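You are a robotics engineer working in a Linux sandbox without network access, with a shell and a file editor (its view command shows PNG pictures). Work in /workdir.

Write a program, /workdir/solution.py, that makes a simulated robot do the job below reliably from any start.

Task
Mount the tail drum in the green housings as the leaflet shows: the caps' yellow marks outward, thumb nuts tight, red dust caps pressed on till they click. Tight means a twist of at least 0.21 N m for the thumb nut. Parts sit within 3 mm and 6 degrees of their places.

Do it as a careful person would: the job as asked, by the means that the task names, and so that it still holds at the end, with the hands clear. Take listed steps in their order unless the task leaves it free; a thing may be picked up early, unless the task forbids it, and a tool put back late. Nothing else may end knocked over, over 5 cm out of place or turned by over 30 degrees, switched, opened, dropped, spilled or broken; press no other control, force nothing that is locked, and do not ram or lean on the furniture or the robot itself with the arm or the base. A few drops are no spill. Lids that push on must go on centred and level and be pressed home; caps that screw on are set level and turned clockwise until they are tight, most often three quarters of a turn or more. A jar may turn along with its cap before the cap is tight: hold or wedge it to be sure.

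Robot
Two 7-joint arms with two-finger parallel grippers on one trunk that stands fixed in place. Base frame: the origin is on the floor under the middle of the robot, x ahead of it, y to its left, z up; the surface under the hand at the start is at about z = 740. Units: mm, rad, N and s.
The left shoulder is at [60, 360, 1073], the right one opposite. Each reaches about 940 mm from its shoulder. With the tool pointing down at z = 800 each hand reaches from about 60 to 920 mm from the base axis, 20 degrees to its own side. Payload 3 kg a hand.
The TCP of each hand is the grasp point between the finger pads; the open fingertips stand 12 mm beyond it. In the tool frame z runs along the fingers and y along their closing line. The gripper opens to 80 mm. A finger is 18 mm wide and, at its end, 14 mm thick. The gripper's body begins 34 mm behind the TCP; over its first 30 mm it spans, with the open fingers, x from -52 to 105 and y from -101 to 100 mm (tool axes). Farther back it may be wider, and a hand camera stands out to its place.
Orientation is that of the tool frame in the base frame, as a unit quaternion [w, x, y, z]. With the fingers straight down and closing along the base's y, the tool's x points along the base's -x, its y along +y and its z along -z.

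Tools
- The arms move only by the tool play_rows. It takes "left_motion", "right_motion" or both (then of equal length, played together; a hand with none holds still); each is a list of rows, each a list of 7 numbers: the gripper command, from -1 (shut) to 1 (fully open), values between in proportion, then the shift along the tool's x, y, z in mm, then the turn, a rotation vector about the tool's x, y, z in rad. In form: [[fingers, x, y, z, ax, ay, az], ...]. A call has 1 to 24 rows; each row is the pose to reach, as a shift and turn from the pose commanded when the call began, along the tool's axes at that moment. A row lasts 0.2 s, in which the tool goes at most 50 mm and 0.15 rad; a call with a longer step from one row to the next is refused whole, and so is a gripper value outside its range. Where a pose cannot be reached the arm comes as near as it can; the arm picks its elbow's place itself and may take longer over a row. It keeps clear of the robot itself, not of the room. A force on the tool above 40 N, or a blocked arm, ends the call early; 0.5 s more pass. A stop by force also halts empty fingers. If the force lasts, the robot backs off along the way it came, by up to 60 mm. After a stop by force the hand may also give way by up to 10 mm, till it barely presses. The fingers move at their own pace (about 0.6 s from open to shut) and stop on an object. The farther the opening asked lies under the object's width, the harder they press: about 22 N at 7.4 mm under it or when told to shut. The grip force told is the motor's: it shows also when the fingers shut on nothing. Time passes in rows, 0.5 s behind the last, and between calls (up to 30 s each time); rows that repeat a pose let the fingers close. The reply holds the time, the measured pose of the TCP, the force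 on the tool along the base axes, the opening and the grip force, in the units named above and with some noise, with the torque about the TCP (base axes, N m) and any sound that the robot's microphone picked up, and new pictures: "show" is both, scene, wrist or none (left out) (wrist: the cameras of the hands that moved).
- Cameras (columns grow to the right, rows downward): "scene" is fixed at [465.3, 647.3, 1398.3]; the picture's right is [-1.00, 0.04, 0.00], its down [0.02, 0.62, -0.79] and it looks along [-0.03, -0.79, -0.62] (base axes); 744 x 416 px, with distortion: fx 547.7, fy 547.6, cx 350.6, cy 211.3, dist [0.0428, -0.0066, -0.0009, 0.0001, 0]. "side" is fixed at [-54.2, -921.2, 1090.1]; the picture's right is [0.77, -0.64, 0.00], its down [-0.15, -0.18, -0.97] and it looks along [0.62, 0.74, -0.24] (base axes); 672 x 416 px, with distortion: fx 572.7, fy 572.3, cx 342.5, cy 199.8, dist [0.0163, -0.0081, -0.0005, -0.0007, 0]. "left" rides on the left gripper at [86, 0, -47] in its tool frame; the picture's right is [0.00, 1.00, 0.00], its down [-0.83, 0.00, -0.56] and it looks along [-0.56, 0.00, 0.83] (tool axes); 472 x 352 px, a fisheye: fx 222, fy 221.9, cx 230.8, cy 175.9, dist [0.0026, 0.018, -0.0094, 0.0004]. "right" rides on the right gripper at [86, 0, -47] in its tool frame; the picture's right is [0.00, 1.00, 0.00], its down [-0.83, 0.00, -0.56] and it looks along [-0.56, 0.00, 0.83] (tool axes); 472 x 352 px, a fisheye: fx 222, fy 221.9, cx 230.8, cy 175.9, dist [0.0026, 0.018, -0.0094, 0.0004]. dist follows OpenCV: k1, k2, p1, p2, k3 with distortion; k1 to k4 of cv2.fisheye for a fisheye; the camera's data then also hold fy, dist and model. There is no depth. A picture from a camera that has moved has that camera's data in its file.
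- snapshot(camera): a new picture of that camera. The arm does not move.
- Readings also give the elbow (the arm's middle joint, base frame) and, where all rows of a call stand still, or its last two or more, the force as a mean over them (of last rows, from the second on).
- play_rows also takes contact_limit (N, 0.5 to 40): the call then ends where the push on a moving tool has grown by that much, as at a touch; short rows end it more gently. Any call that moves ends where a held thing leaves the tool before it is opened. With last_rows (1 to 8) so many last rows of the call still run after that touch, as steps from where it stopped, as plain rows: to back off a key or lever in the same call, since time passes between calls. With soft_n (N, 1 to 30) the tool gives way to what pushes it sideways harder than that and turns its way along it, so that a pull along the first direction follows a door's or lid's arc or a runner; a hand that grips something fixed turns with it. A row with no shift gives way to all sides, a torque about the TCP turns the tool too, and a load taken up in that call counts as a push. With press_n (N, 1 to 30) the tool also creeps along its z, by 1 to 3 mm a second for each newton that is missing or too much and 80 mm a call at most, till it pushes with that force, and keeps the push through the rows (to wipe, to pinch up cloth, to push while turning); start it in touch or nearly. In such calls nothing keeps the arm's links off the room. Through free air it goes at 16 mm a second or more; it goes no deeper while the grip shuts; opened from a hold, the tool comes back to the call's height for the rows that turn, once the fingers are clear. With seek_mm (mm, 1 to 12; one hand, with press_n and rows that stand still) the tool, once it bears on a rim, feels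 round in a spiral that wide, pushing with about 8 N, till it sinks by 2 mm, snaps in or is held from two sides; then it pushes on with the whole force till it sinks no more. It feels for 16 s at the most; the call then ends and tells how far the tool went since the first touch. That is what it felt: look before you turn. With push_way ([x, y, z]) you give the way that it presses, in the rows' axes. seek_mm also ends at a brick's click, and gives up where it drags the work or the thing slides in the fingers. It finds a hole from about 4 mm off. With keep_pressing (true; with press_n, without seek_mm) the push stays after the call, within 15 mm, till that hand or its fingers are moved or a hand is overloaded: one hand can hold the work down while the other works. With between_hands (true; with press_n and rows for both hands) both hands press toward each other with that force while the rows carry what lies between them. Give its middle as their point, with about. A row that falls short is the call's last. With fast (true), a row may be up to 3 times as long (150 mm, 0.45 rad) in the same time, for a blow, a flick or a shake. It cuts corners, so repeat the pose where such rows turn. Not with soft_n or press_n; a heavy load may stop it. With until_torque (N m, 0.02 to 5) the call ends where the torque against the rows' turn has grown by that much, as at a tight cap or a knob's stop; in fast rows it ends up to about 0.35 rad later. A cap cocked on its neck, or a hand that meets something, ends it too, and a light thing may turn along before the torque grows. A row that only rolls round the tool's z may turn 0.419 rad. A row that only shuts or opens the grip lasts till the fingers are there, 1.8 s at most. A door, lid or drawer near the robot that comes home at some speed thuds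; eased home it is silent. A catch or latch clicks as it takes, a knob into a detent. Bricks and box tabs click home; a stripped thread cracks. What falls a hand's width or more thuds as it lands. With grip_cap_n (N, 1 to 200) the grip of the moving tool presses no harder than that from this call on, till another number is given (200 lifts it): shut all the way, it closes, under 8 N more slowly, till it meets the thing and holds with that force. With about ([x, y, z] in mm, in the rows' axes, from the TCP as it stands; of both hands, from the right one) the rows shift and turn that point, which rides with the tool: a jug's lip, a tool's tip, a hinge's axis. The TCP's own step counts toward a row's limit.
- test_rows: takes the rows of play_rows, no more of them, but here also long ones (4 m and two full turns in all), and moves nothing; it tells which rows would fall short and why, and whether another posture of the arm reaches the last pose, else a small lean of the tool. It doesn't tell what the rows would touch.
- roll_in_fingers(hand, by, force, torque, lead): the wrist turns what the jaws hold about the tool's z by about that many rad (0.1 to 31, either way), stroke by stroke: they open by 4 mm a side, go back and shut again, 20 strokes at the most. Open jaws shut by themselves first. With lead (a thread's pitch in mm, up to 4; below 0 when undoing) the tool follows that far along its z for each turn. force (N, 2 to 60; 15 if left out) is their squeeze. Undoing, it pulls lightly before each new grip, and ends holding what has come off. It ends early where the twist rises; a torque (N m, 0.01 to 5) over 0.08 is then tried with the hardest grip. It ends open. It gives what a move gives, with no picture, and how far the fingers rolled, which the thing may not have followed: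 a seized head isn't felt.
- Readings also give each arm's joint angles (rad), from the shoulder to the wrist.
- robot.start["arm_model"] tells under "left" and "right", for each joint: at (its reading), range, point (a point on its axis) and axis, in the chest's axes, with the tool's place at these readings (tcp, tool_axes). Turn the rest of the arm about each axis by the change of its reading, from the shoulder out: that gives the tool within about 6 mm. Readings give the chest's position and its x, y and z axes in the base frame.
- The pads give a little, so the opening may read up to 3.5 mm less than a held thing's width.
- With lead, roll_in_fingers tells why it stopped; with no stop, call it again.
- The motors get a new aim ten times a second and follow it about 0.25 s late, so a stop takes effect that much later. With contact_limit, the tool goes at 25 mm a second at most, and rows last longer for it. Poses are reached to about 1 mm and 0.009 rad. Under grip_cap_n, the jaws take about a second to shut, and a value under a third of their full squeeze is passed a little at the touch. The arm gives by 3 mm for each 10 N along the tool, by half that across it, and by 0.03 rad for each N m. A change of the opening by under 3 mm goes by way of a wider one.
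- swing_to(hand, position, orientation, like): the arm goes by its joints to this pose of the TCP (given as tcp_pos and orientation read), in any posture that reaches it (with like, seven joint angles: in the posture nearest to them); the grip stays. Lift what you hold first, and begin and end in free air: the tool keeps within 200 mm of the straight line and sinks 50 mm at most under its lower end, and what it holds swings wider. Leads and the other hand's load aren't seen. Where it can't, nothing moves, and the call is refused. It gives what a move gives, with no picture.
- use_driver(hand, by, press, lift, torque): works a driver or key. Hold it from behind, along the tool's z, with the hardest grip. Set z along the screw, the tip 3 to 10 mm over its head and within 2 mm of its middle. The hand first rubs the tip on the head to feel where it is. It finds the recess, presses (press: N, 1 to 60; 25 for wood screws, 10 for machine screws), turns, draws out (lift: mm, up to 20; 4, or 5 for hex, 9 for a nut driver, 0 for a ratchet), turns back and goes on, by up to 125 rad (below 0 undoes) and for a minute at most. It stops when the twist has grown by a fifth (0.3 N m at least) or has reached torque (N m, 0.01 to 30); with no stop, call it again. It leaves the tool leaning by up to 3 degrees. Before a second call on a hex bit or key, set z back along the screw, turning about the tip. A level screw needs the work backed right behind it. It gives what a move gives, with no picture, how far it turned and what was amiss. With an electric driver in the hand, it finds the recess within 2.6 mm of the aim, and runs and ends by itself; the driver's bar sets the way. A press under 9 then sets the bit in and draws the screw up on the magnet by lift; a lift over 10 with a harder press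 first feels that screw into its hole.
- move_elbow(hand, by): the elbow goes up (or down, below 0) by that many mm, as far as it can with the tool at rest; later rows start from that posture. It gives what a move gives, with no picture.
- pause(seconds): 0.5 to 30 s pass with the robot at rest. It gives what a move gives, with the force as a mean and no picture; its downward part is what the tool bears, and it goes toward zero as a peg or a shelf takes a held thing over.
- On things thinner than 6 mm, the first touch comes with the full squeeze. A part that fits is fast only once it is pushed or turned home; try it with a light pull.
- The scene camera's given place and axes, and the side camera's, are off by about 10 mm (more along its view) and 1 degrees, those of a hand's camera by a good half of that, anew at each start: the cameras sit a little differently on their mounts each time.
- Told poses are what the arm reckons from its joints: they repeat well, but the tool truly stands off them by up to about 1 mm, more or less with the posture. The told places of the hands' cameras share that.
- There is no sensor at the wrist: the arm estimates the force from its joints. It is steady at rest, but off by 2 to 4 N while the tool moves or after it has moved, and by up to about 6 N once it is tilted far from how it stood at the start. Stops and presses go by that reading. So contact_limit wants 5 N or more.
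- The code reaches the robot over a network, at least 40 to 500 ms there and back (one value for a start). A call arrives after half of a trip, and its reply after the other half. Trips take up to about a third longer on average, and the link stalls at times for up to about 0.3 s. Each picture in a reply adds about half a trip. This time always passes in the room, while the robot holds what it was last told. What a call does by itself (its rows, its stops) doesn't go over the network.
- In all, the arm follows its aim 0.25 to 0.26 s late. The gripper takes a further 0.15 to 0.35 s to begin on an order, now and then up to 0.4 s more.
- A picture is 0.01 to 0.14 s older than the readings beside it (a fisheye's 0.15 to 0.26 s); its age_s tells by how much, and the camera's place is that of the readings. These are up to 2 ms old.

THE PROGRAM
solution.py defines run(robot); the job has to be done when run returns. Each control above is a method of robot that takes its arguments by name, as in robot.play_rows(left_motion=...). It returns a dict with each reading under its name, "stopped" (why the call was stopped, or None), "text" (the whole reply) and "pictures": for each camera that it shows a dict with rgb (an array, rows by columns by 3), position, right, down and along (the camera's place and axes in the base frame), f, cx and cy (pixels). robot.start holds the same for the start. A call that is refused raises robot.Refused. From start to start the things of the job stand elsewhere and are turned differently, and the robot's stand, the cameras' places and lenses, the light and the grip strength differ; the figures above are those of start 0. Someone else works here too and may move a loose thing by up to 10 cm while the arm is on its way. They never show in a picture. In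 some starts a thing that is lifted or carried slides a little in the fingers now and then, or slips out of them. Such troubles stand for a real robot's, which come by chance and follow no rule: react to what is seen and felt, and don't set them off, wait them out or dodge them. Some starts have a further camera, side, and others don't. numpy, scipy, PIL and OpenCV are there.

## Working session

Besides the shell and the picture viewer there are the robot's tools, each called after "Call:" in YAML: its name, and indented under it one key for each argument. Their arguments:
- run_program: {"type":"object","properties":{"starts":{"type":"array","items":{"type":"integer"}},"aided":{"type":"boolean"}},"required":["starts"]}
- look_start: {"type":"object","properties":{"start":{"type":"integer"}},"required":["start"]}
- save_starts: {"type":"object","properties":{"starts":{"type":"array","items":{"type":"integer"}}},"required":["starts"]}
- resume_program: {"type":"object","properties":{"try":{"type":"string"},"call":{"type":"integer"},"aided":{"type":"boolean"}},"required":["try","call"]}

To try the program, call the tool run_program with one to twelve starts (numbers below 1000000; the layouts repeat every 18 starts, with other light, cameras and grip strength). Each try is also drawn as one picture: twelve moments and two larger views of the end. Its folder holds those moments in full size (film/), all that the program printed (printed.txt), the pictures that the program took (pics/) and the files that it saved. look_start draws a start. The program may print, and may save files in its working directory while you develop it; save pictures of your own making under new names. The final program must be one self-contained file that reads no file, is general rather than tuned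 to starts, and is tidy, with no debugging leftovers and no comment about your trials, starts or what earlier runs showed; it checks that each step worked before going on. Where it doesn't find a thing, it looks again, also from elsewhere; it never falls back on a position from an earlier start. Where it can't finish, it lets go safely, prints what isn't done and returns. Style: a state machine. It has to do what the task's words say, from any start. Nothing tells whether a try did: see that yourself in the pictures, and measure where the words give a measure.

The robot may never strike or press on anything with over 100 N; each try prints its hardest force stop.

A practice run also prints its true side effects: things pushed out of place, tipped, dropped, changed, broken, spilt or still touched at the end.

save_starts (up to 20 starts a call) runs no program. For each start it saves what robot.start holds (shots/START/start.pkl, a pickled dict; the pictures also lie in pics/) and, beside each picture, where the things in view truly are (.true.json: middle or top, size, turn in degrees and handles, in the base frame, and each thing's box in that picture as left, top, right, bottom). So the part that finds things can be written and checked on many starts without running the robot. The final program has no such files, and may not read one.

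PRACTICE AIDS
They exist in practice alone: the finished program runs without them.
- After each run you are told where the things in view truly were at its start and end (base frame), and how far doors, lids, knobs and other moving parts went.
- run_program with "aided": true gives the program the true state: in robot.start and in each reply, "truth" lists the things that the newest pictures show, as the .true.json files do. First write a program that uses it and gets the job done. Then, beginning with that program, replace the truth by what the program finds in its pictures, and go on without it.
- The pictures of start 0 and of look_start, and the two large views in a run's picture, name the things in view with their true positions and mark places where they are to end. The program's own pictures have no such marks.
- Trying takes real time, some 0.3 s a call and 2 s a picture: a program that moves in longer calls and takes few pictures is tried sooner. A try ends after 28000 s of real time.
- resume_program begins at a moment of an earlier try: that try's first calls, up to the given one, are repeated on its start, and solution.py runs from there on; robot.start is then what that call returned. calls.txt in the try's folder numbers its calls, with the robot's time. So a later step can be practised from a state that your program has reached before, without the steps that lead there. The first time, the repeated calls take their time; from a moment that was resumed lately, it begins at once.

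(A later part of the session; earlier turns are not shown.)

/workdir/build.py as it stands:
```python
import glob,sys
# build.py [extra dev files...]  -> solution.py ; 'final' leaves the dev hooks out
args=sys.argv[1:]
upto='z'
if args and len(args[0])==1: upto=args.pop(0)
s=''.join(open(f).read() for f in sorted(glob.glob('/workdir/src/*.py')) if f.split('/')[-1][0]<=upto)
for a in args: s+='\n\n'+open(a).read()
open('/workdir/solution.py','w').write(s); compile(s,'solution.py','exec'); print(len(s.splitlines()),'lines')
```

```bash
cd /workdir; cat src/j_mount.py src/k_job.py
```

```text
# ---------------------------------------------------------------- work on the base

ALONG_AXIS = Pose.along((0, 0, 0), EY).R
SEAT_Y = {"drum": 0.0, "shaft": 0.0, "spacer": 51.0, "bearing": 71.0, "disc": GROOVE_Y}
QUARTERS = np.arange(4) * np.pi / 2
NUT_PITCH, NUT_GRIP = 1.25, 13.0    # per turn; the TCP's height over a nut that is being turned
THREAD_START = 7.7                  # a nut's height over its seat when it first meets the thread
TIGHT = 0.21                        # N m


@dataclass(frozen=True)
class Seat:
    """A part's place on the base; side is 1 for the left housing, stud is 1 for the far stud."""
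    kind: str
    side: int = 0
    stud: int = 0

    def __str__(self):
        return " ".join(filter(None, [("", "left", "right")[self.side], ("", "far", "near")[self.stud], self.kind]))

    @property
    def pose(self):
        """In the base's axes."""
        if self.kind == "cap":
            return Pose([0, self.side * HOUSING_Y, 0], turn((self.side < 0) * np.pi * EZ))
        if self.kind == "nut":
            return Pose([self.stud * STUD_X, self.side * HOUSING_Y, FLANGE + SIZES["nut"][1]])
        if self.kind == "dust cap":
            return Pose([0, self.side * HOUSING_Y, NIPPLE_TOP - 2.3])
        return Pose([0, self.side * SEAT_Y[self.kind], 0], ALONG_AXIS)


class Site:
    """One arm's work at one place on the base, guided by the base as that arm's camera sees it."""

    def __init__(self, hands, arm, place, yaws):
        self.bench, self.arm, self.place = hands.bench, arm, place
        self.views, self.held = [], arm.held and arm.held.pose
        self.bench.level_base()
        tools = [Pose(self.target.p + 30 * EZ, self.bench.base.R @ down(yaw)) for yaw in yaws]
        self.R = min(tools, key=lambda tool: self.bench.strain(arm, tool) + self.bench.blindness(tool(hand_points(40.0)))).R
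        hands.make_way(arm, self.target.p)

    @property
    def target(self):
        return self.bench.base @ self.place

    def tool(self, height):
        """The tool's pose that has the held part, or else the TCP, this far over the place."""
        target = self.target.shifted(height * EZ)
        if not self.arm.held:
            return Pose(target.p, self.R)
        if self.arm.held.kind == "cap":
            return target @ self.held.inv
        axis = self.R @ self.held.axis
        R = turn_between(axis * np.sign(axis @ target.axis), target.axis) @ self.R
        return Pose(target.p - R @ self.held.p, R)

    def look_at(self, height, carried=lambda view: []):
        """Goes to this height over the place, and renews the base's pose and the held part's."""
        arm, bench, goal = self.arm, self.bench, self.tool(height)
        near = arm.pose.near(goal.shifted((arm.pose.p - goal.p)[2] * EZ), 20, 12)
        view = arm.move(goal, step=20, look=True) if near else arm.travel(goal, look=True, step=35)
        if arm.held:
            self.held = arm.check_hold(view, carried(view))
        view.screens += carried(view)
        self.views = self.views[-1:] + [view]
        for views, reaches in ((self.views, (5, 4, 3, 2, 1.5, 1.5)), ([view], (14, 11, 8, 6, 4, 3, 2, 1.5))):
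            seen = fit(BASE, bench.base, views, [reaches[0] / 2] * 2 + [1.5, 0.3, 0.3, reaches[0] / 8],
                       screens=bench.on_seats(), reaches=reaches)
            if seen.support > 0.42:
                bench.base, self.views = seen.pose, views
                return
        raise Trouble("the base is not seen where it was")

    def line_up(self, height):
        """Settles exactly over the place at this height."""
        for _ in range(3):
            goal = self.tool(height)
            if norm((self.arm.pose.p - goal.p)[:2]) < 0.3:
                break
            self.arm.move(goal, step=10)

    def height(self):
        """How far the held part is over its place."""
        return ((self.arm.pose @ self.held).p - self.target.p)[2]

    def lower(self, enough, force=10.0, deepest=-3.0):
        """Lowers the held part until it bears, and feels round for the way in if that is too high."""
        arm = self.arm
        arm.feel(self.tool(deepest), force)
        if self.height() > enough:
            arm.play([arm.pose] * 2, press_n=force, seek_mm=3)
        if self.height() > enough:
            stuck = self.height()
            self.leave()
            raise Trouble(f"the {arm.held.kind} stopped {stuck:.0f} mm over its seat")

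    def leave(self):
        self.arm.move(self.arm.pose.shifted(60 * EZ), step=15)

    def find(self, seat, spread, shift=(0, 0, 0)):
        """How far a part is off its seat in the latest view, along the base's axes; None if it is not there."""
        base = self.bench.base
        seen = fit(SHAPES[seat.kind], base @ seat.pose.shifted(shift), self.views[-1:], spread, base.R,
                   self.bench.on_seats(but=seat) + [(BASE, base)])
        return base.inv(seen.pose.p) - seat.pose.p if seen.support > 0.45 else None

    def confirm(self, seat, height, spread, within=2.5):
        """Looks whether a part sits on its seat, and notes it as mounted."""
        for extra in (0, 25):
            self.look_at(height + extra)
            off = self.find(seat, spread)
            if off is not None and norm(off) < within:
                self.bench.mounted.add(seat)
                return
        raise Trouble(f"the {seat} is not seen on its seat")


def seat_drum(hands, stack):
    """Lowers the drum with its bearings into the housings."""
    arm = stack.holder
    stack.feeder.travel(stack.feeder.home, arm.pose.p[2] - 10)
    between_lips = (stack.rings["bearing", NEAR] + stack.rings["bearing", FAR]) / 2
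    site = Site(hands, arm, Seat("drum").pose.shifted(arm.sign * between_lips * EY), [-arm.sign * np.pi / 2])
    arm.travel(site.tool(150), arm.pose.p[2], step=30)
    for height in (80, 28):
        site.look_at(height, lambda view: stack.pieces(stack.drum_pose(view), "drum"))
    site.line_up(25)
    site.lower(2.5)
    arm.let_go()
    site.leave()
    hands.bench.mounted |= {Seat("shaft")} | {Seat(kind, side) for kind in RINGS for side in (-1, 1)}


def confirm_drum(hands, arm):
    site = Site(hands, arm, Seat("drum").pose, [-arm.sign * np.pi / 2])
    site.confirm(Seat("drum"), 70, [0.5, 3, 2, 1, 0.01, 1], within=6)


def push_bearing(hands, arm, side):
    """Pushes a bearing, and the shaft's end with it, in against the housing's lip to clear the groove."""
    seat = Seat("bearing", side)
    site = Site(hands, arm, Pose([0, side * (SHAFT_END + FINGER_SIDE), 7.5]), [-side * np.pi / 2, side * np.pi / 2][:1 + (arm.sign != side)])
    arm.set_opening(0)
    site.look_at(55)
    for force in (12, 16, 20):
        outward = side * hands.bench.base.R[:, 1]
        beside = 14 * outward
        arm.move(site.tool(30).shifted(beside), step=15)
        arm.feel(site.tool(0).shifted(beside))
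        arm.feel(site.tool(0).shifted(-2 * outward), force)
        arm.move(arm.pose.shifted(5 * outward))
        site.look_at(55)
        off = site.find(seat, [0.3, 3, 0.3, 0.3, 0.3, 0.3], shift=side * EY)
        if off is not None and side * off[1] < 1.2:
            return
    raise Trouble(f"the {seat} does not go in against its lip")


def mount_disc(hands, arm, seat):
    """Sets the disc into its groove until the fingers meet the bearing, and lets it settle."""
    site = Site(hands, arm, seat.pose, [0, np.pi])
    for height in (85, 48):
        site.look_at(height)
    site.line_up(46)
    site.lower(10, TOUCH, deepest=2)
    arm.let_go(2.5)
    site.leave()
    site.confirm(seat, 70, [1, 1, 3, 2, 0.01, 2])


def mount_cap(hands, arm, seat):
    """Lowers the cap over both studs, its yellow marks outward."""
    site = Site(hands, arm, seat.pose, [0, np.pi])
    for height in (85, STUD_TOP + 7):
        site.look_at(height)
    site.line_up(STUD_TOP + 4)
    site.lower(2.5)
    arm.let_go(3)
    site.leave()
    site.confirm(seat, 90, [1, 1, 2, 2, 2, 2], within=3)
    if marks_outward(site.target, site.views[-1:]).R[:, 1] @ site.target.R[:, 1] < 0:
        hands.bench.mounted.remove(seat)
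        raise Trouble(f"the marks of the {seat} face inward")


def start_nut(hands, arm, seat):
    """Sets the nut on its stud, down to where the thread begins."""
    site = Site(hands, arm, seat.pose, QUARTERS)
    for height in (65, 23):
        site.look_at(height)
    site.line_up(19)
    site.lower(THREAD_START + 3, 8)
    arm.let_go()
    hands.bench.mounted.add(seat)


def tighten_nut(hands, arm, seat):
    """Runs a nut down and turns it until the wrist feels more than the twist that is asked for.

    The fingers begin across their former grip, which squares a nut that has tipped between them.
    """
    bench = hands.bench
    across = heading(bench.base.R.T @ arm.pose.R[:, 1])
    site = Site(hands, arm, seat.pose, [across, across + np.pi])
    arm.set_opening(42)
    site.look_at(THREAD_START + NUT_GRIP + 12)

    def nut_offset(expected):
        site.views = [arm.look()]
        found = [site.find(seat, [1, 1, 2.5, 2, 2, 0.01], shift=height * EZ) for height in (THREAD_START, 3.5, 0)]
        return np.median([off for off in found if off is not None] or [expected * EZ], 0)

    def reach_round(off):
        centre = bench.base(seat.pose.p + off * [1, 1, 0]) + (NUT_GRIP + np.clip(off[2], 0, 4)) * EZ
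        arm.feel(Pose(centre, down(heading(-arm.pose.R[:, 0]))))

    def roll(by, torque):
        """Turns the nut; gives the twist that it was felt to bear, or zero."""
        reply = hands.link.call("roll_in_fingers", hand=arm.side, by=float(by), force=60, torque=torque, lead=NUT_PITCH)
        stopped = reply["stopped"] or ""
        slipped = re.search(r"at about ([\d.]+) N m", stopped)
        return torque if "torque asked" in stopped else float(slipped[1]) if slipped else 0.0

    off = nut_offset(THREAD_START)
    reach_round(off)
    arm.fingers(0)
    if arm.width < SIZES["nut"][0] + 6:
        bench.mounted.remove(seat)
        arm.fingers(42)
        raise Trouble(f"the {seat} is not on its stud")
    for _ in range(7):
        twist = roll(min(31, 2 * np.pi * max(off[2], 0) / NUT_PITCH + 4), TIGHT + 0.05)
        off = nut_offset(max(off[2] - 3.3, 0))
        if twist > TIGHT + 0.01 and off[2] < 2:
            roll(2, 2 * TIGHT)
            site.leave()
            return
        reach_round(off)
    site.leave()
    raise Trouble(f"the {seat} does not come tight")


def mount_dust_cap(hands, arm, seat):
    """Presses the dust cap onto the nipple until it snaps."""
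    site = Site(hands, arm, seat.pose, QUARTERS)
    for height in (60, 20):
        site.look_at(height)
    site.line_up(15)
    hands.link.sounds = ""
    site.lower(4, 12)
    if not hands.link.snapped:
        arm.feel(site.tool(-8), 20)
    if not hands.link.snapped and site.height() > 1:
        site.leave()
        raise Trouble(f"the {seat} did not click")
    arm.let_go()
    site.leave()
    site.confirm(seat, 40, [1, 1, 3, 2, 2, 0.01])


# ---------------------------------------------------------------- the job

SIDES = (1, -1)
NUTS = [Seat("nut", side, stud) for side in SIDES for stud in (-1, 1)]
TRIES_PER_STEP, TRIES_IN_ALL = 4, 20


class State(Enum):
    SURVEY = "finding the base and the parts"
    DRUM = "taking up the drum"
    SHAFT = "putting the shaft through the drum"
    RINGS = "putting on the spacers and bearings"
    SEAT = "setting the drum into the housings"
    DISCS = "fitting the end discs"
    CAPS = "fitting the caps"
    NUTS = "fitting and tightening the thumb nuts"
    DUST_CAPS = "pressing on the dust caps"
    INSPECT = "the last look at the work"
    RECOVER = "looking round again"
    FINISH = "letting go and clearing the hands"
    END = "nothing"


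class Job:
    """The state machine: each state does one piece of work, checks it, and names the next state."""

    def __init__(self, robot):
        self.hands = Hands(robot)
        self.stack = Stack(self.hands)
        self.tight, self.inspected, self.troubles = set(), False, []
        self.states = {
            State.SURVEY: self.survey, State.DRUM: self.take_drum, State.SHAFT: self.insert_shaft,
            State.RINGS: self.thread_ring, State.SEAT: self.seat_drum, State.DISCS: self.fit_disc,
            State.CAPS: self.fit_cap, State.NUTS: self.fit_nut, State.DUST_CAPS: self.fit_dust_cap,
            State.INSPECT: self.inspect, State.RECOVER: self.recover, State.FINISH: self.finish,
        }

    def run(self):
        state = State.SURVEY
        while state is not State.END:
            try:
                state = self.states[state]() or self.due()
            except Trouble as trouble:
                print(f"While {state.value}: {trouble}.")
                state = self.after_trouble(state)

    def after_trouble(self, state):
        self.troubles.append((self.due(), self.progress()))
        if state is State.FINISH:
            return State.END
        if self.troubles.count(self.troubles[-1]) > TRIES_PER_STEP or len(self.troubles) > TRIES_IN_ALL:
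            return State.FINISH
        return State.RECOVER if self.hands.bench else State.SURVEY

    # ---- what is done and what is left

    def progress(self):
        bench = self.hands.bench
        return len(bench.mounted) + len(self.tight) if bench and bench.mounted else len(self.stack.rings)

    def empty_seats(self, kind):
        return [Seat(kind, side) for side in SIDES if Seat(kind, side) not in self.hands.bench.mounted]

    def left_to_do(self):
        """The states whose work is not done, in the leaflet's order."""
        bench, stack = self.hands.bench, self.stack
        if bench is None:
            return [state for state in State if state not in (State.RECOVER, State.FINISH, State.END)]
        loose = Seat("shaft") not in bench.mounted
        open_work = {
            State.DRUM: loose and not stack.holder.holds("drum"),
            State.SHAFT: loose and stack.shaft is None,
            State.RINGS: loose and len(stack.rings) < 4,
            State.SEAT: Seat("drum") not in bench.mounted,
            State.DISCS: self.empty_seats("disc"),
            State.CAPS: self.empty_seats("cap"),
            State.NUTS: len(self.tight) < len(NUTS),
            State.DUST_CAPS: self.empty_seats("dust cap"),
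            State.INSPECT: not self.inspected,
        }
        return [state for state, is_open in open_work.items() if is_open]

    def due(self):
        return (self.left_to_do() + [State.FINISH])[0]

    def still_loose(self):
        """How many parts of each kind should lie on the bench."""
        used = [seat.kind for seat in self.hands.bench.mounted] + [arm.held.kind for arm in self.hands.arms if arm.held]
        if "shaft" not in used:
            used += [kind for kind, _ in self.stack.rings] + ["shaft"] * (self.stack.shaft is not None)
        return {kind: count - used.count(kind) for kind, count in COUNTS.items()}

    def arms_for(self, seat):
        """The arms that can work at this seat with ease, that of its own side first."""
        arms = sorted(self.hands.arms, key=lambda arm: -arm.sign * seat.side)
        tool = Pose(self.hands.bench.base(seat.pose.p) + 20 * EZ, DOWN)
        return arms[:1] + [arm for arm in arms[1:] if arm.stretch(tool) < FULL_STRETCH - 35]

    # ---- the states

    def survey(self):
        base = self.hands.locate_base()
        self.hands.calibrate(base)
        self.hands.bench = Bench(base)
        self.hands.look_round(self.hands.arms, COUNTS)

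    def take_drum(self):
        hands, stack = self.hands, self.stack
        for kind in ("shaft", *RINGS):
            if len(hands.bench.lying(kind)) < self.still_loose()[kind]:
                raise Trouble(f"a {kind} is not in sight")
            for part in hands.bench.lying(kind):
                hands.bring_near(part, stack.feeder, gone=hands.bench.lying("drum") + hands.bench.lying("shaft"))
        hands.fetch("drum", [stack.holder])
        stack.present()

    def insert_shaft(self):
        self.hands.fetch("shaft", [self.stack.feeder])
        self.stack.insert_shaft()

    def thread_ring(self):
        stack = self.stack
        kind, end = next(place for place in RING_ORDER if place not in stack.rings)
        stack.set_shaft()
        self.hands.fetch(kind, [stack.feeder], lambda part: end == FAR or not part.upright)
        stack.thread(end)

    def seat_drum(self):
        if self.stack.holder.holds("drum"):
            seat_drum(self.hands, self.stack)
        confirm_drum(self.hands, self.stack.holder)

    def fit_disc(self):
        """The first disc then backs its bearing while the second bearing is pushed in."""
        seat = self.empty_seats("disc")[0]
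        arms = self.arms_for(seat)
        for arm in [arm for arm in arms if not arm.held][:1]:
            push_bearing(self.hands, arm, seat.side)
        mount_disc(self.hands, self.hands.fetch("disc", arms), seat)

    def fit_cap(self):
        seat = self.empty_seats("cap")[0]
        mount_cap(self.hands, self.hands.fetch("cap", self.arms_for(seat)), seat)

    def fit_nut(self):
        seat = next(seat for seat in NUTS if seat not in self.tight)
        arm = self.arms_for(seat)[0]
        if seat not in self.hands.bench.mounted:
            arm = self.hands.fetch("nut", self.arms_for(seat))
            start_nut(self.hands, arm, seat)
        tighten_nut(self.hands, arm, seat)
        self.tight.add(seat)

    def fit_dust_cap(self):
        seat = self.empty_seats("dust cap")[0]
        mount_dust_cap(self.hands, self.hands.fetch("dust cap", self.arms_for(seat)), seat)

    def inspect(self):
        """Looks over each housing; what is not on its seat becomes open work again."""
        mounted = self.hands.bench.mounted
        for side in SIDES:
            arm = self.arms_for(Seat("cap", side))[0]
            site = Site(self.hands, arm, Seat("cap", side).pose, [-side * np.pi / 2])
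            arm.set_opening(80)
            for seat in [seat for seat in mounted if seat.side == side and seat.kind in ("nut", "dust cap")]:
                mounted.remove(seat)
                self.tight.discard(seat)
                site.confirm(seat, 100, [1, 1, 2, 2, 2, 0.01], within=3)
                self.tight |= {seat} & set(NUTS)
        self.inspected = True

    def recover(self):
        """Lifts the hands clear and looks anew for the base and for the parts that are left."""
        hands, stack = self.hands, self.stack
        hands.stand_clear()
        if stack.holder.holds("drum"):
            wanted = {kind: count for kind, count in self.still_loose().items() if kind in ("shaft", *RINGS)}
            hands.look_round([stack.feeder], wanted, len(self.troubles))
        else:
            self.stack = Stack(hands)
            hands.look_round(hands.arms, self.still_loose(), len(self.troubles))

    def finish(self):
        left = self.left_to_do()
        print("Not done: " + "; ".join(state.value for state in left) + "." if left else "The tail drum is mounted.")
        self.hands.stand_clear()
        for arm in reversed(self.hands.arms):
            if arm.held:
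                self.hands.put_down(arm, arm)
            arm.travel(arm.home)
        return State.END


def run(robot):
    Job(robot).run()
```

```bash
cd /workdir; cat hook.py dev.py br.py; cat src/c_parts.py
```

```text
# ---- development hooks
import pickle, time, traceback
np.set_printoptions(precision=2,suppress=True,linewidth=170)
LOG={'views':[],'notes':[],'calls':0}
def pz(p): return (p.p.copy(),p.R.copy())
_look=Arm.look
def look(self):
    new=self.sighting[0] is not self.link.reply
    v=_look(self)
    if new:
        v.n=len(LOG['views'])
        LOG['views'].append(dict(side=self.side,call=LOG['calls'],jpg=cv2.imencode('.png',v.rgb.astype(np.uint8))[1],told=pz(v.told),pose=pz(v.pose),tool=pz(v.tool),width=self.width,focal=v.focal,centre=v.centre,dist=v.dist))
    return v
Arm.look=look
_call=Link.call
def call(self,control,**a):
    r=_call(self,control,**a)
    extra=[l for l in r['text'].split('\n') if l and not l.startswith(('left_','right_','time_s','chest','left joints','right joints','pictures','stops so far'))]
    if r['stopped'] or extra: print('   [%d t%.0f]'%(LOG['calls'],r['time_s']),control,(r['stopped'] or '').replace('the force on the tool changed by as much as was asked','TOUCH').split(';')[0],[e[:200] for e in extra if not r['stopped'] or r['stopped'] not in e])
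    return r
Link.call=call
_fit=fit
def fit(shape,guess,views,*a,**k):
    f=_fit(shape,guess,views,*a,**k)
    name=[n for n,s in SHAPES.items() if s is shape] or ['base' if shape is BASE else '?']
    if LOG.get('on',True): LOG['notes'].append((name[0],[getattr(v,'n',-1) for v in views],pz(guess),pz(f.pose),f.support,f.count))
    return f
def save(): pickle.dump(LOG,open('log.pkl','wb'))
_ch=Arm.check_hold
def check_hold(self,view,screens=()):
    k=self.held.pose; LOG['on']=False; h=_ch(self,view,screens); LOG['on']=True
    r=fit(self.held.shape,view.tool@h,[View.bare(view)],[2.5,1,2.5,.3,3,.5],view.tool.R,screens,reaches=(2,1.5)); f=view.tool.inv@r.pose
    if self.held.kind!='drum' or k is not self.held.pose: print('   hold v%d'%view.n,self.held.kind,'SLID' if k is not self.held.pose else '',k.p,'firm',h.p-k.p,'free',f.p-k.p,'ax',(h.axis*np.sign(h.axis@k.axis)-k.axis)/DEG,'%.2f'%r.support)
    return h
Arm.check_hold=check_hold
import copy
def bare(v): w=copy.copy(v); w.screens=v.screens[:1]; return w
View.bare=staticmethod(bare)
_pick=Hands.pick
def pick(self,g):
    p=g.part.pose; ok=_pick(self,g); print('pick',g.arm.side,g.part.kind,'cost %.1f'%g.cost,ok,g.part.pose.p,'moved',g.part.pose.p-p.p,'merit %.2f'%g.part.merit,'w',g.arm.width,g.arm.held and g.arm.held.pose.p,'t%.0f'%self.link.reply['time_s']); return ok
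Hands.pick=pick
import io,os
class Counting:
    def __init__(s,r): s.r=r; s.n=0
    def __getattr__(s,k):
        v=getattr(s.r,k)
        if k in('start','Refused'): return v
        def f(**a):
            s.n+=1; LOG['calls']=s.n; return v(**a)
        return f
def named():
    d={('g',k):v for k,v in globals().items() if isinstance(v,(type,Shape)) and getattr(v,'__module__','')==Pose.__module__}
    d.update({('s',k):v for k,v in SHAPES.items()}); d.update({('t',k):v for k,v in TRAYS.items()}); d['robot',]=LOG['robot']; return d
View.__getstate__=lambda s:{k:(v.astype(np.uint8) if k=='rgb' else v) for k,v in s.__dict__.items() if k not in('opponent','tints','clear','bare_wood')}
def _ss(s,d): s.__dict__.update(d); s.rgb=s.rgb.astype(np.float32)
View.__setstate__=_ss
def checkpoint(name,obj):
    ids={id(v):k for k,v in named().items()}
    class P(pickle.Pickler):
        def persistent_id(s,o): return ids.get(id(o)) or (('reply',) if isinstance(o,dict) and 'time_s' in o else None)
    P(open('ck_%d.pkl'%LOG['robot'].n,'wb')).dump(obj)
def restore(path):
    d=named(); d['reply',]=LOG['robot'].start
    class U(pickle.Unpickler):
        def persistent_load(s,k): return d[k]
    LOG['robot'].n=int(path.split('_')[-1][:-4])
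    o=U(open(path,'rb')).load()
    H=o[0] if isinstance(o,tuple) else o
    H=getattr(H,'hands',H)
    for a in H.arms: a.sighting=None,None
    return o
_run=globals().get('run')
def run(robot):
    LOG['robot']=Counting(robot)
    try: globals().get('main',_run)(LOG['robot'])
    except Exception: traceback.print_exc(file=__import__('sys').stdout)
    LOG.pop('robot'); save(); print(' '*3000)
# ---- development prints and checkpoints
def wrap_(cls,name,after):
    old=getattr(cls,name)
    def f(self,*a,**k):
        r=old(self,*a,**k); after(self,r,*a,**k); return r
    f.__name__=name; setattr(cls,name,f)
def T_(H): return H.link.reply['time_s']
wrap_(Site,'look_at',lambda s,r,*a,**k: print('   base v%d'%s.views[-1].n,s.bench.base.p,'%.2f'%(heading(s.bench.base.R[:,0])/DEG),'%.2f'%LOG['notes'][-1][4],len(s.views)))
wrap_(Site,'lower',lambda s,r,*a,**k: print('   lowered',s.arm.held.kind,'%.1f'%s.height()))
wrap_(Site,'find',lambda s,r,seat,*a,**k: print('   find v%d'%s.views[-1].n,seat,r,'%.2f'%LOG['notes'][-1][4]))
_lk=likeness; CC=[]
def likeness(a,b): r=_lk(a,b); CC.append(r); return r
wrap_(Stack,'near_end_shift',lambda s,r: print('   near v%d'%s.holder.look().n,r,'shaft %.1f'%s.shaft))
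def ts(s,r,b): print('   tip v%d'%s.holder.look().n,r,'%.2f@%d'%(max(CC),np.argmax(CC)-6)); CC.clear()
wrap_(Stack,'tip_stayed',ts)
wrap_(Arm,'can_travel',lambda s,r,g: r or print('UNREACHABLE',s.side,g.p,LOG['asked'][:200]))
wrap_(Link,'ask',lambda s,r,*a,**k: LOG.__setitem__('asked',r.get('text','')))
wrap_(Stack,'note_miss',lambda s,r: print('MISS',s.feeder.held.kind,s.misses))
wrap_(Stack,'aim',lambda s,r,*a: print('   aim mismatch',s.mismatch))
wrap_(Stack,'thread',lambda s,r,*a: print('   rings',{k:round(float(v),1) for k,v in s.rings.items()}))
wrap_(Hands,'put_down',lambda s,r,*a: print('FERRY put down',s.bench.loose[-1].kind,s.bench.loose[-1].pose.p))
wrap_(Hands,'calibrate',lambda s,r,*a: print('calib',[a.camera_error.p for a in s.arms]))
_ts=Bench.take_stock
def take_stock(s,*a):
    LOG['on']=False; _ts(s,*a); LOG['on']=True
    print('stock',s.base.p,' '.join('%s(%d,%d,%d)%.2f'%(p.kind,*p.pose.p,p.merit) for p in s.loose))
Bench.take_stock=take_stock
_fa=Bench.find_again
def find_again(s,p,v):
    LOG['on']=False; r=_fa(s,p,v); LOG['on']=True; print('AGAIN',p.kind,p.pose.p,'->',r and (r.pose.p,r.pose.axis,round(r.merit,2))); return r
Bench.find_again=find_again
def truth_(H): return ' '.join('%s(%d,%d,%d|%d,%s)'%(t['name'].split()[-1],*t['centre'],t['yaw'],t.get('tilt')) for t in H.link.reply.get('truth',[]))
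def job_run(self,state=State.SURVEY):
    while state is not State.END:
        print('STATE',state.name,'t%.0f'%T_(self.hands),'call',LOG['robot'].n,'j',[[round(x,1) for x in a.reading('joint angles')[:3]] for a in self.hands.arms])
        if state is not State.SURVEY: checkpoint(state.name,(self.hands,self,state))
        try: state=self.states[state]() or self.due()
        except Trouble as trouble:
            print(f"TROUBLE While {state.value}: {trouble}.",'t%.0f'%T_(self.hands),'call',LOG['robot'].n,'views',len(LOG['views'])); print('   truth',truth_(self.hands))
            state=self.after_trouble(state)
Job.run=job_run
RESUME=None
def main(robot):
    if RESUME:
        H,J,state=restore(RESUME); J.run(state)
    else: Job(robot).run()
import sys,glob,re
for d in sorted(glob.glob('/workdir/runs/'+sys.argv[1]+'*'),key=lambda d:(d.split('/')[-1][:3],int(d.split('start')[-1]))):
    L=[l.rstrip() for l in open(d+'/printed.txt') if l.strip()]
    st=[l for l in L if l.startswith('STATE')]
    print('==',d.split('/')[-1],st[-1] if st else '', 'picks',sum(l.startswith('pick') for l in L),'failed',sum(l.startswith('pick') and ' False ' in l for l in L))
    for i,l in enumerate(L):
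        if re.search(r'^(TROUBLE|While|Not done|The tail|FERRY|UNREACH|MISS|AGAIN|Traceback|\w*Error)|SLID|heard: (?!snap)|above|blocked',l): print('  ',l[:int(sys.argv[2]) if len(sys.argv)>2 else 150])


# ---------------------------------------------------------------- the parts of the kit

AXIS_HEIGHT = 44.0                  # of the drum's axis and the housings' tops, over the bench
HOUSING_Y, STUD_X, STUD_TOP = 75.8, 46.0, 37.5
GROOVE_Y = 83.3
FLANGE, NIPPLE_TOP = 22.0, 45.5     # over the cap's foot


def base_shape():
    """The plate with both housings; the origin is the middle of the drum's axis, which is y."""
    shape, floor = Shape(), -38.0
    inner, outer = HOUSING_Y - 16, HOUSING_Y + 16
    shape.box([-70, -115, -AXIS_HEIGHT], [70, 115, floor])
    shape.line(*[[70 * a, 115 * b, floor] for a, b in ((1, 1), (1, -1), (-1, -1), (-1, 1), (1, 1))])
    outline = ((58, inner), (13.7, inner), (13.7, 64), (20.2, 64), (20.2, 79), (23.2, 79), (23.2, 87.6),
               (20.2, 87.6), (20.2, outer), (58, outer), (58, inner))
    for b in (-1, 1):
        shape.box([-58, b * inner, floor], [58, b * outer, -23.2])
        for radius, y in ((13.7, inner), (13.7, 64), (20.2, 79), (20.2, 87.6), (20.2, outer)):
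            shape.arc([0, b * y, 0], radius, EX, -EZ, 0, np.pi)
        for y in (inner, outer):
            shape.line([-58, b * y, 0], [-58, b * y, floor], [58, b * y, floor], [58, b * y, 0])
        for a in (-1, 1):
            shape.box([a * 20.2, b * inner, floor], [a * 58, b * outer, 0])
            shape.line(*[[a * x, b * y, 0] for x, y in outline])
            shape.line([a * 58, b * inner, floor], [a * 58, b * outer, floor])
            shape.cylinder(4, 0, STUD_TOP, 0.8, at=(a * STUD_X, b * HOUSING_Y), rims=(1,))
    return shape


def cap_shape():
    """A housing cap; the origin is the middle of its foot, the yellow marks are on its +y side."""
    shape, hump = Shape(), 31.0
    start = np.arcsin(FLANGE / hump)
    waist = hump * np.cos(start)
    for a in (-1, 1):
        shape.box([a * 20, -16, 0], [a * 58, 16, FLANGE]).arc([a * STUD_X, 0, FLANGE], 4.55)
        shape.line(*[[a * x, y, FLANGE] for x, y in ((waist, -16), (58, -16), (58, 16), (waist, 16), (waist, -16))])
        shape.line([a * 21, -16, 0], [a * 58, -16, 0], [a * 58, 16, 0], [a * 21, 16, 0])
        shape.line([a * 58, 11.5, FLANGE], [a * 25, 11.5, FLANGE], [a * 25, 16, FLANGE])
        shape.arc([0, a * 16, 0], hump, EX, EZ, start, np.pi - start)
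        for y in (-16, 16):
            shape.line([a * 58, y, 0], [a * 58, y, FLANGE])
    shape.box([-21, -16, 14], [21, 16, 22.5]).box([-13, -16, 20], [13, 16, 28.5])
    return shape.cylinder(3.1, 36, NIPPLE_TOP, 1, rims=(1,))


def hand_shape(opening):
    """The gripper in its tool's axes."""
    shape, gap = Shape(), opening / 2
    for side in (-1, 1):
        for thick, near, far, low, high in ((9, 0, 14, -10, 12), (9, 3, 19, -17, -9), (10, 8, 26, -25, -16),
                                            (12, 14, 32, -36, -24)):
            shape.box([-thick, side * (gap + near), low], [thick, side * (gap + far), high])
    return shape.box([-33, -101, -34], [33, 101, -110]).box([-52, -35, -34], [33, 35, -110])


CAMERA_BODY = Shape().box([30, -32, -34], [105, 32, -85])
BASE = base_shape()
LEAFLET = Shape().box([0, -212, 0], [120, 212, 300]).line([0, -212, 300], [0, -212, 0], [0, 212, 0], [0, 212, 300])
LEAFLET_LEAN = 28 * DEG
SIZES = {"drum": (28, 38.2), "shaft": (8, 78), "spacer": (13, 12.5), "bearing": (20, 7), "disc": (23, 4),
         "cap": (58, 16), "nut": (14, 7.5), "dust cap": (7, 8)}     # radius and half length
SHAPES = {
    "drum": Shape().cylinder(28, -38.2, 38.2, 2).ring(22.3, -38.2, 38.2).ring(8, -38.2, 38.2),
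    "shaft": Shape().cylinder(8, -78, 78, 1.4, rims=()).ring(8, -76, 76).ring(6.8, -78, 78),
    "spacer": Shape().cylinder(13, -12.5, 12.5, 1.2, rims=()).ring(13, -11.3, 11.3).ring(11.8, -12.5, 12.5)
    .ring(9.4, -12.5, 12.5),
    "bearing": Shape().cylinder(20, -7, 7, 0.75).ring(16.7, -7, 7).ring(11.35, -7, 7).ring(9.25, -7, 7),
    "disc": Shape().cylinder(22.7, -4, 4),
    "cap": cap_shape(),
    "nut": Shape().cylinder(14, -2.5, 7.5, 0.6).ring(4.45, 7.5).cylinder(8, -7.5, -2.5, rims=(0,)),
    "dust cap": Shape().cylinder(6.9, -8, 6).cylinder(4.5, 6, 8, rims=(1,)),
}
```

```bash
cd /workdir; python build.py hook.py dev.py
```

```text
2185 lines
```

Call:
run_program:
  starts: [0,3,5,6,15]
  aided: true

```text
start 0: the program ran to its end; ended at 198 s after 92 calls; force stops 0; side effects: none; picture: runs/023_start0/film.png
truly, at the start (base frame, mm): tail drum middle [415.0, -58.0, 786.0], turned -93.0 degrees; drum shaft middle [408.0, -218.0, 768.0], turned -93.0 degrees; brass spacer middle [476.0, 193.0, 753.0], turned -19.0 degrees; ball bearing middle [320.0, -119.0, 760.0], turned 147.0 degrees; end disc middle [396.0, 107.0, 780.0], turned -85.0 degrees; housing cap middle [602.0, 172.0, 763.0], turned 97.0 degrees; brass spacer middle [603.0, -478.0, 753.0], turned 124.0 degrees; ball bearing middle [497.0, -475.0, 760.0], turned -78.0 degrees; end disc middle [383.0, -445.0, 780.0], turned -77.0 degrees; housing cap middle [700.0, -442.0, 763.0], turned 166.0 degrees; dust cap middle [326.0, 173.0, 748.0], turned 107.0 degrees; thumb nut middle [426.0, 36.0, 747.0], turned -176.0 degrees; thumb nut middle [588.0, 34.0, 747.0], turned -27.0 degrees; dust cap middle [669.0, -208.0, 748.0], turned -77.0 degrees; thumb nut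 middle [556.0, -302.0, 747.0], turned -168.0 degrees; thumb nut middle [490.0, -380.0, 747.0], turned 74.0 degrees
truly, at the end (base frame, mm): tail drum middle [415.0, -58.0, 786.0], turned -93.0 degrees; drum shaft middle [408.0, -218.0, 768.0], turned -93.0 degrees; brass spacer middle [476.0, 193.0, 753.0], turned -19.0 degrees; ball bearing middle [320.0, -119.0, 760.0], turned 147.0 degrees; end disc middle [396.0, 107.0, 780.0], turned -85.0 degrees; housing cap middle [602.0, 172.0, 763.0], turned 97.0 degrees; brass spacer middle [603.0, -478.0, 753.0], turned 124.0 degrees; ball bearing middle [497.0, -475.0, 760.0], turned -78.0 degrees; end disc middle [383.0, -445.0, 780.0], turned -77.0 degrees; housing cap middle [700.0, -442.0, 763.0], turned 166.0 degrees; dust cap middle [326.0, 173.0, 748.0], turned 107.0 degrees; thumb nut middle [426.0, 36.0, 747.0], turned -176.0 degrees; thumb nut middle [588.0, 34.0, 747.0], turned -27.0 degrees; dust cap middle [669.0, -208.0, 748.0], turned -77.0 degrees; thumb nut middle [556.0, -302.0, 747.0], turned -168.0 degrees; thumb nut middle [490.0, -380.0, 747.0], turned 74.0 degrees

start 3: the program ran to its end; ended at 77 s after 33 calls; force stops 0; side effects: none; picture: runs/023_start3/film.png
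truly, at the start (base frame, mm): tail drum middle [558.0, 420.0, 768.0], turned 172.0 degrees; drum shaft middle [319.0, 9.0, 768.0], turned -82.0 degrees; brass spacer middle [622.0, 292.0, 753.0], turned -84.0 degrees; ball bearing middle [471.0, 337.0, 751.0], turned 1.0 degrees; end disc middle [439.0, 262.0, 780.0], turned -89.0 degrees; housing cap middle [514.0, 299.0, 763.0], turned 176.0 degrees; brass spacer middle [733.0, -204.0, 753.0], turned 4.0 degrees; ball bearing middle [419.0, -167.0, 760.0], turned 65.0 degrees; end disc middle [330.0, -279.0, 780.0], turned -100.0 degrees; housing cap middle [538.0, -214.0, 763.0], turned -17.0 degrees; dust cap middle [460.0, 215.0, 748.0], turned 176.0 degrees; thumb nut middle [337.0, 273.0, 747.0], turned 2.0 degrees; thumb nut middle [641.0, 162.0, 747.0], turned 24.0 degrees; dust cap middle [754.0, -196.0, 748.0], turned -139.0 degrees; thumb nut middle [440.0, -236.0, 747.0], turned -2.0 degrees; thumb nut middle [640.0, 49.0, 747.0], turned -61.0 degrees
truly, at the end (base frame, mm): tail drum middle [558.0, 420.0, 768.0], turned 172.0 degrees; drum shaft middle [319.0, 9.0, 768.0], turned -82.0 degrees; brass spacer middle [622.0, 292.0, 753.0], turned -84.0 degrees; ball bearing middle [471.0, 337.0, 751.0], turned 1.0 degrees; end disc middle [439.0, 262.0, 780.0], turned -89.0 degrees; housing cap middle [514.0, 299.0, 763.0], turned 176.0 degrees; brass spacer middle [733.0, -204.0, 753.0], turned 4.0 degrees; ball bearing middle [419.0, -167.0, 760.0], turned 65.0 degrees; end disc middle [330.0, -279.0, 780.0], turned -100.0 degrees; housing cap middle [538.0, -214.0, 763.0], turned -17.0 degrees; dust cap middle [460.0, 215.0, 748.0], turned 176.0 degrees; thumb nut middle [337.0, 273.0, 747.0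], turned 2.0 degrees; thumb nut middle [641.0, 162.0, 747.0], turned 24.0 degrees; dust cap middle [754.0, -196.0, 748.0], turned -139.0 degrees; thumb nut middle [440.0, -236.0, 747.0], turned -2.0 degrees; thumb nut middle [640.0, 49.0, 747.0], turned -61.0 degrees

start 5: the program ran to its end; ended at 54 s after 18 calls; force stops 0; side effects: none; picture: runs/023_start5/film.png
truly, at the start (base frame, mm): tail drum middle [531.0, 256.0, 768.0], turned -23.0 degrees; drum shaft middle [369.0, -44.0, 768.0], turned -94.0 degrees; brass spacer middle [416.0, 201.0, 753.0], turned -119.0 degrees; ball bearing middle [456.0, 111.0, 760.0], turned -12.0 degrees; end disc middle [410.0, 245.0, 780.0], turned -90.0 degrees; housing cap middle [640.0, 218.0, 763.0], turned 170.0 degrees; brass spacer middle [687.0, -182.0, 753.0], turned 75.0 degrees; ball bearing middle [354.0, -386.0, 760.0], turned -54.0 degrees; end disc middle [419.0, -295.0, 780.0], turned -96.0 degrees; housing cap middle [526.0, -195.0, 763.0], turned 159.0 degrees; dust cap middle [483.0, 222.0, 748.0], turned -114.0 degrees; thumb nut middle [347.0, 377.0, 747.0], turned -33.0 degrees; thumb nut middle [672.0, 7.0, 747.0], turned -60.0 degrees; dust cap middle [623.0, -177.0, 748.0], turned 131.0 degrees; thumb nut middle [612.0, -254.0, 747.0], turned -85.0 degrees; thumb nut middle [690.0, -112.0, 747.0], turned 178.0 degrees
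truly, at the end (base frame, mm): tail drum middle [531.0, 256.0, 768.0], turned -23.0 degrees; drum shaft middle [369.0, -44.0, 768.0], turned -94.0 degrees; brass spacer middle [416.0, 201.0, 753.0], turned -119.0 degrees; ball bearing middle [456.0, 111.0, 760.0], turned -12.0 degrees; end disc middle [410.0, 245.0, 780.0], turned -90.0 degrees; housing cap middle [640.0, 218.0, 763.0], turned 170.0 degrees; brass spacer middle [687.0, -182.0, 753.0], turned 75.0 degrees; ball bearing middle [354.0, -386.0, 760.0], turned -54.0 degrees; end disc middle [419.0, -295.0, 780.0], turned -96.0 degrees; housing cap middle [526.0, -195.0, 763.0], turned 159.0 degrees; dust cap middle [483.0, 222.0, 748.0], turned -114.0 degrees; thumb nut middle [347.0, 377.0, 747.0], turned -33.0 degrees; thumb nut middle [672.0, 7.0, 747.0], turned -60.0 degrees; dust cap middle [623.0, -177.0, 748.0], turned 131.0 degrees; thumb nut middle [612.0, -254.0, 747.0], turned -85.0 degrees; thumb nut middle [690.0, -112.0, 747.0], turned 178.0 degrees

start 6: the program ran to its end; ended at 163 s after 75 calls; force stops 0; side effects: none; picture: runs/023_start6/film.png
truly, at the start (base frame, mm): tail drum middle [638.0, 287.0, 768.0], turned -80.0 degrees; drum shaft middle [363.0, 57.0, 768.0], turned -84.0 degrees; brass spacer middle [433.0, 223.0, 753.0], turned -154.0 degrees; ball bearing middle [556.0, 449.0, 760.0], turned 40.0 degrees; end disc middle [376.0, 331.0, 780.0], turned -91.0 degrees; housing cap middle [279.0, 357.0, 763.0], turned -180.0 degrees; brass spacer middle [310.0, -111.0, 753.0], turned 147.0 degrees; ball bearing middle [270.0, -9.0, 760.0], turned 65.0 degrees; end disc middle [334.0, -269.0, 780.0], turned -112.0 degrees; housing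 cap middle [469.0, -163.0, 763.0], turned -1.0 degrees; dust cap middle [484.0, 250.0, 748.0], turned 7.0 degrees; thumb nut middle [484.0, 290.0, 747.0], turned -169.0 degrees; thumb nut middle [636.0, 76.0, 747.0], turned 29.0 degrees; dust cap middle [623.0, -75.0, 748.0], turned -4.0 degrees; thumb nut middle [531.0, -157.0, 747.0], turned -7.0 degrees; thumb nut middle [622.0, 24.0, 747.0], turned 99.0 degrees
truly, at the end (base frame, mm): tail drum middle [638.0, 287.0, 768.0], turned -80.0 degrees; drum shaft middle [363.0, 57.0, 768.0], turned -84.0 degrees; brass spacer middle [433.0, 223.0, 753.0], turned -154.0 degrees; ball bearing middle [556.0, 449.0, 760.0], turned 40.0 degrees; end disc middle [376.0, 331.0, 780.0], turned -91.0 degrees; housing cap middle [279.0, 357.0, 763.0], turned -180.0 degrees; brass spacer middle [310.0, -111.0, 753.0], turned 147.0 degrees; ball bearing middle [270.0, -9.0, 760.0], turned 65.0 degrees; end disc middle [334.0, -269.0, 780.0], turned -112.0 degrees; housing cap middle [469.0, -163.0, 763.0], turned -1.0 degrees; dust cap middle [484.0, 250.0, 748.0], turned 7.0 degrees; thumb nut middle [484.0, 290.0, 747.0], turned -169.0 degrees; thumb nut middle [636.0, 76.0, 747.0], turned 29.0 degrees; dust cap middle [623.0, -75.0, 748.0], turned -4.0 degrees; thumb nut middle [531.0, -157.0, 747.0], turned -7.0 degrees; thumb nut middle [622.0, 24.0, 747.0], turned 99.0 degrees

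start 15: the program ran to its end; ended at 172 s after 92 calls; force stops 0; side effects: none; picture: runs/023_start15/film.png
truly, at the start (base frame, mm): tail drum middle [551.0, 322.0, 768.0], turned -71.0 degrees; drum shaft middle [337.0, -3.0, 768.0], turned -78.0 degrees; brass spacer middle [283.0, 304.0, 753.0], turned 82.0 degrees; ball bearing middle [481.0, 291.0, 760.0], turned -146.0 degrees; end disc middle [372.0, 253.0, 780.0], turned -93.0 degrees; housing cap middle [574.0, 232.0, 763.0], turned -83.0 degrees; brass spacer middle [459.0, -297.0, 753.0], turned 52.0 degrees; ball bearing middle [462.0, -173.0, 760.0], turned -174.0 degrees; end disc middle [351.0, -256.0, 780.0], turned -71.0 degrees; housing cap middle [622.0, -238.0, 763.0], turned 111.0 degrees; dust cap middle [535.0, 430.0, 748.0], turned -71.0 degrees; thumb nut middle [339.0, 467.0, 747.0], turned -176.0 degrees; thumb nut middle [445.0, 265.0, 747.0], turned -63.0 degrees; dust cap middle [410.0, -38.0, 748.0], turned -43.0 degrees; thumb nut middle [510.0, -102.0, 747.0], turned 137.0 degrees; thumb nut middle [614.0, -146.0, 747.0], turned 95.0 degrees
truly, at the end (base frame, mm): tail drum middle [551.0, 322.0, 768.0], turned -71.0 degrees; drum shaft middle [337.0, -3.0, 768.0], turned -78.0 degrees; brass spacer middle [283.0, 304.0, 753.0], turned 82.0 degrees; ball bearing middle [481.0, 291.0, 760.0], turned -146.0 degrees; end disc middle [372.0, 253.0, 780.0], turned -93.0 degrees; housing cap middle [574.0, 232.0, 763.0], turned -83.0 degrees; brass spacer middle [459.0, -297.0, 753.0], turned 52.0 degrees; ball bearing middle [462.0, -173.0, 760.0], turned -174.0 degrees; end disc middle [351.0, -256.0, 780.0], turned -71.0 degrees; housing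 cap middle [622.0, -238.0, 763.0], turned 111.0 degrees; dust cap middle [535.0, 430.0, 748.0], turned -71.0 degrees; thumb nut middle [339.0, 467.0, 747.0], turned -176.0 degrees; thumb nut middle [445.0, 265.0, 747.0], turned -63.0 degrees; dust cap middle [410.0, -38.0, 748.0], turned -43.0 degrees; thumb nut middle [510.0, -102.0, 747.0], turned 137.0 degrees; thumb nut middle [614.0, -146.0, 747.0], turned 95.0 degrees
```

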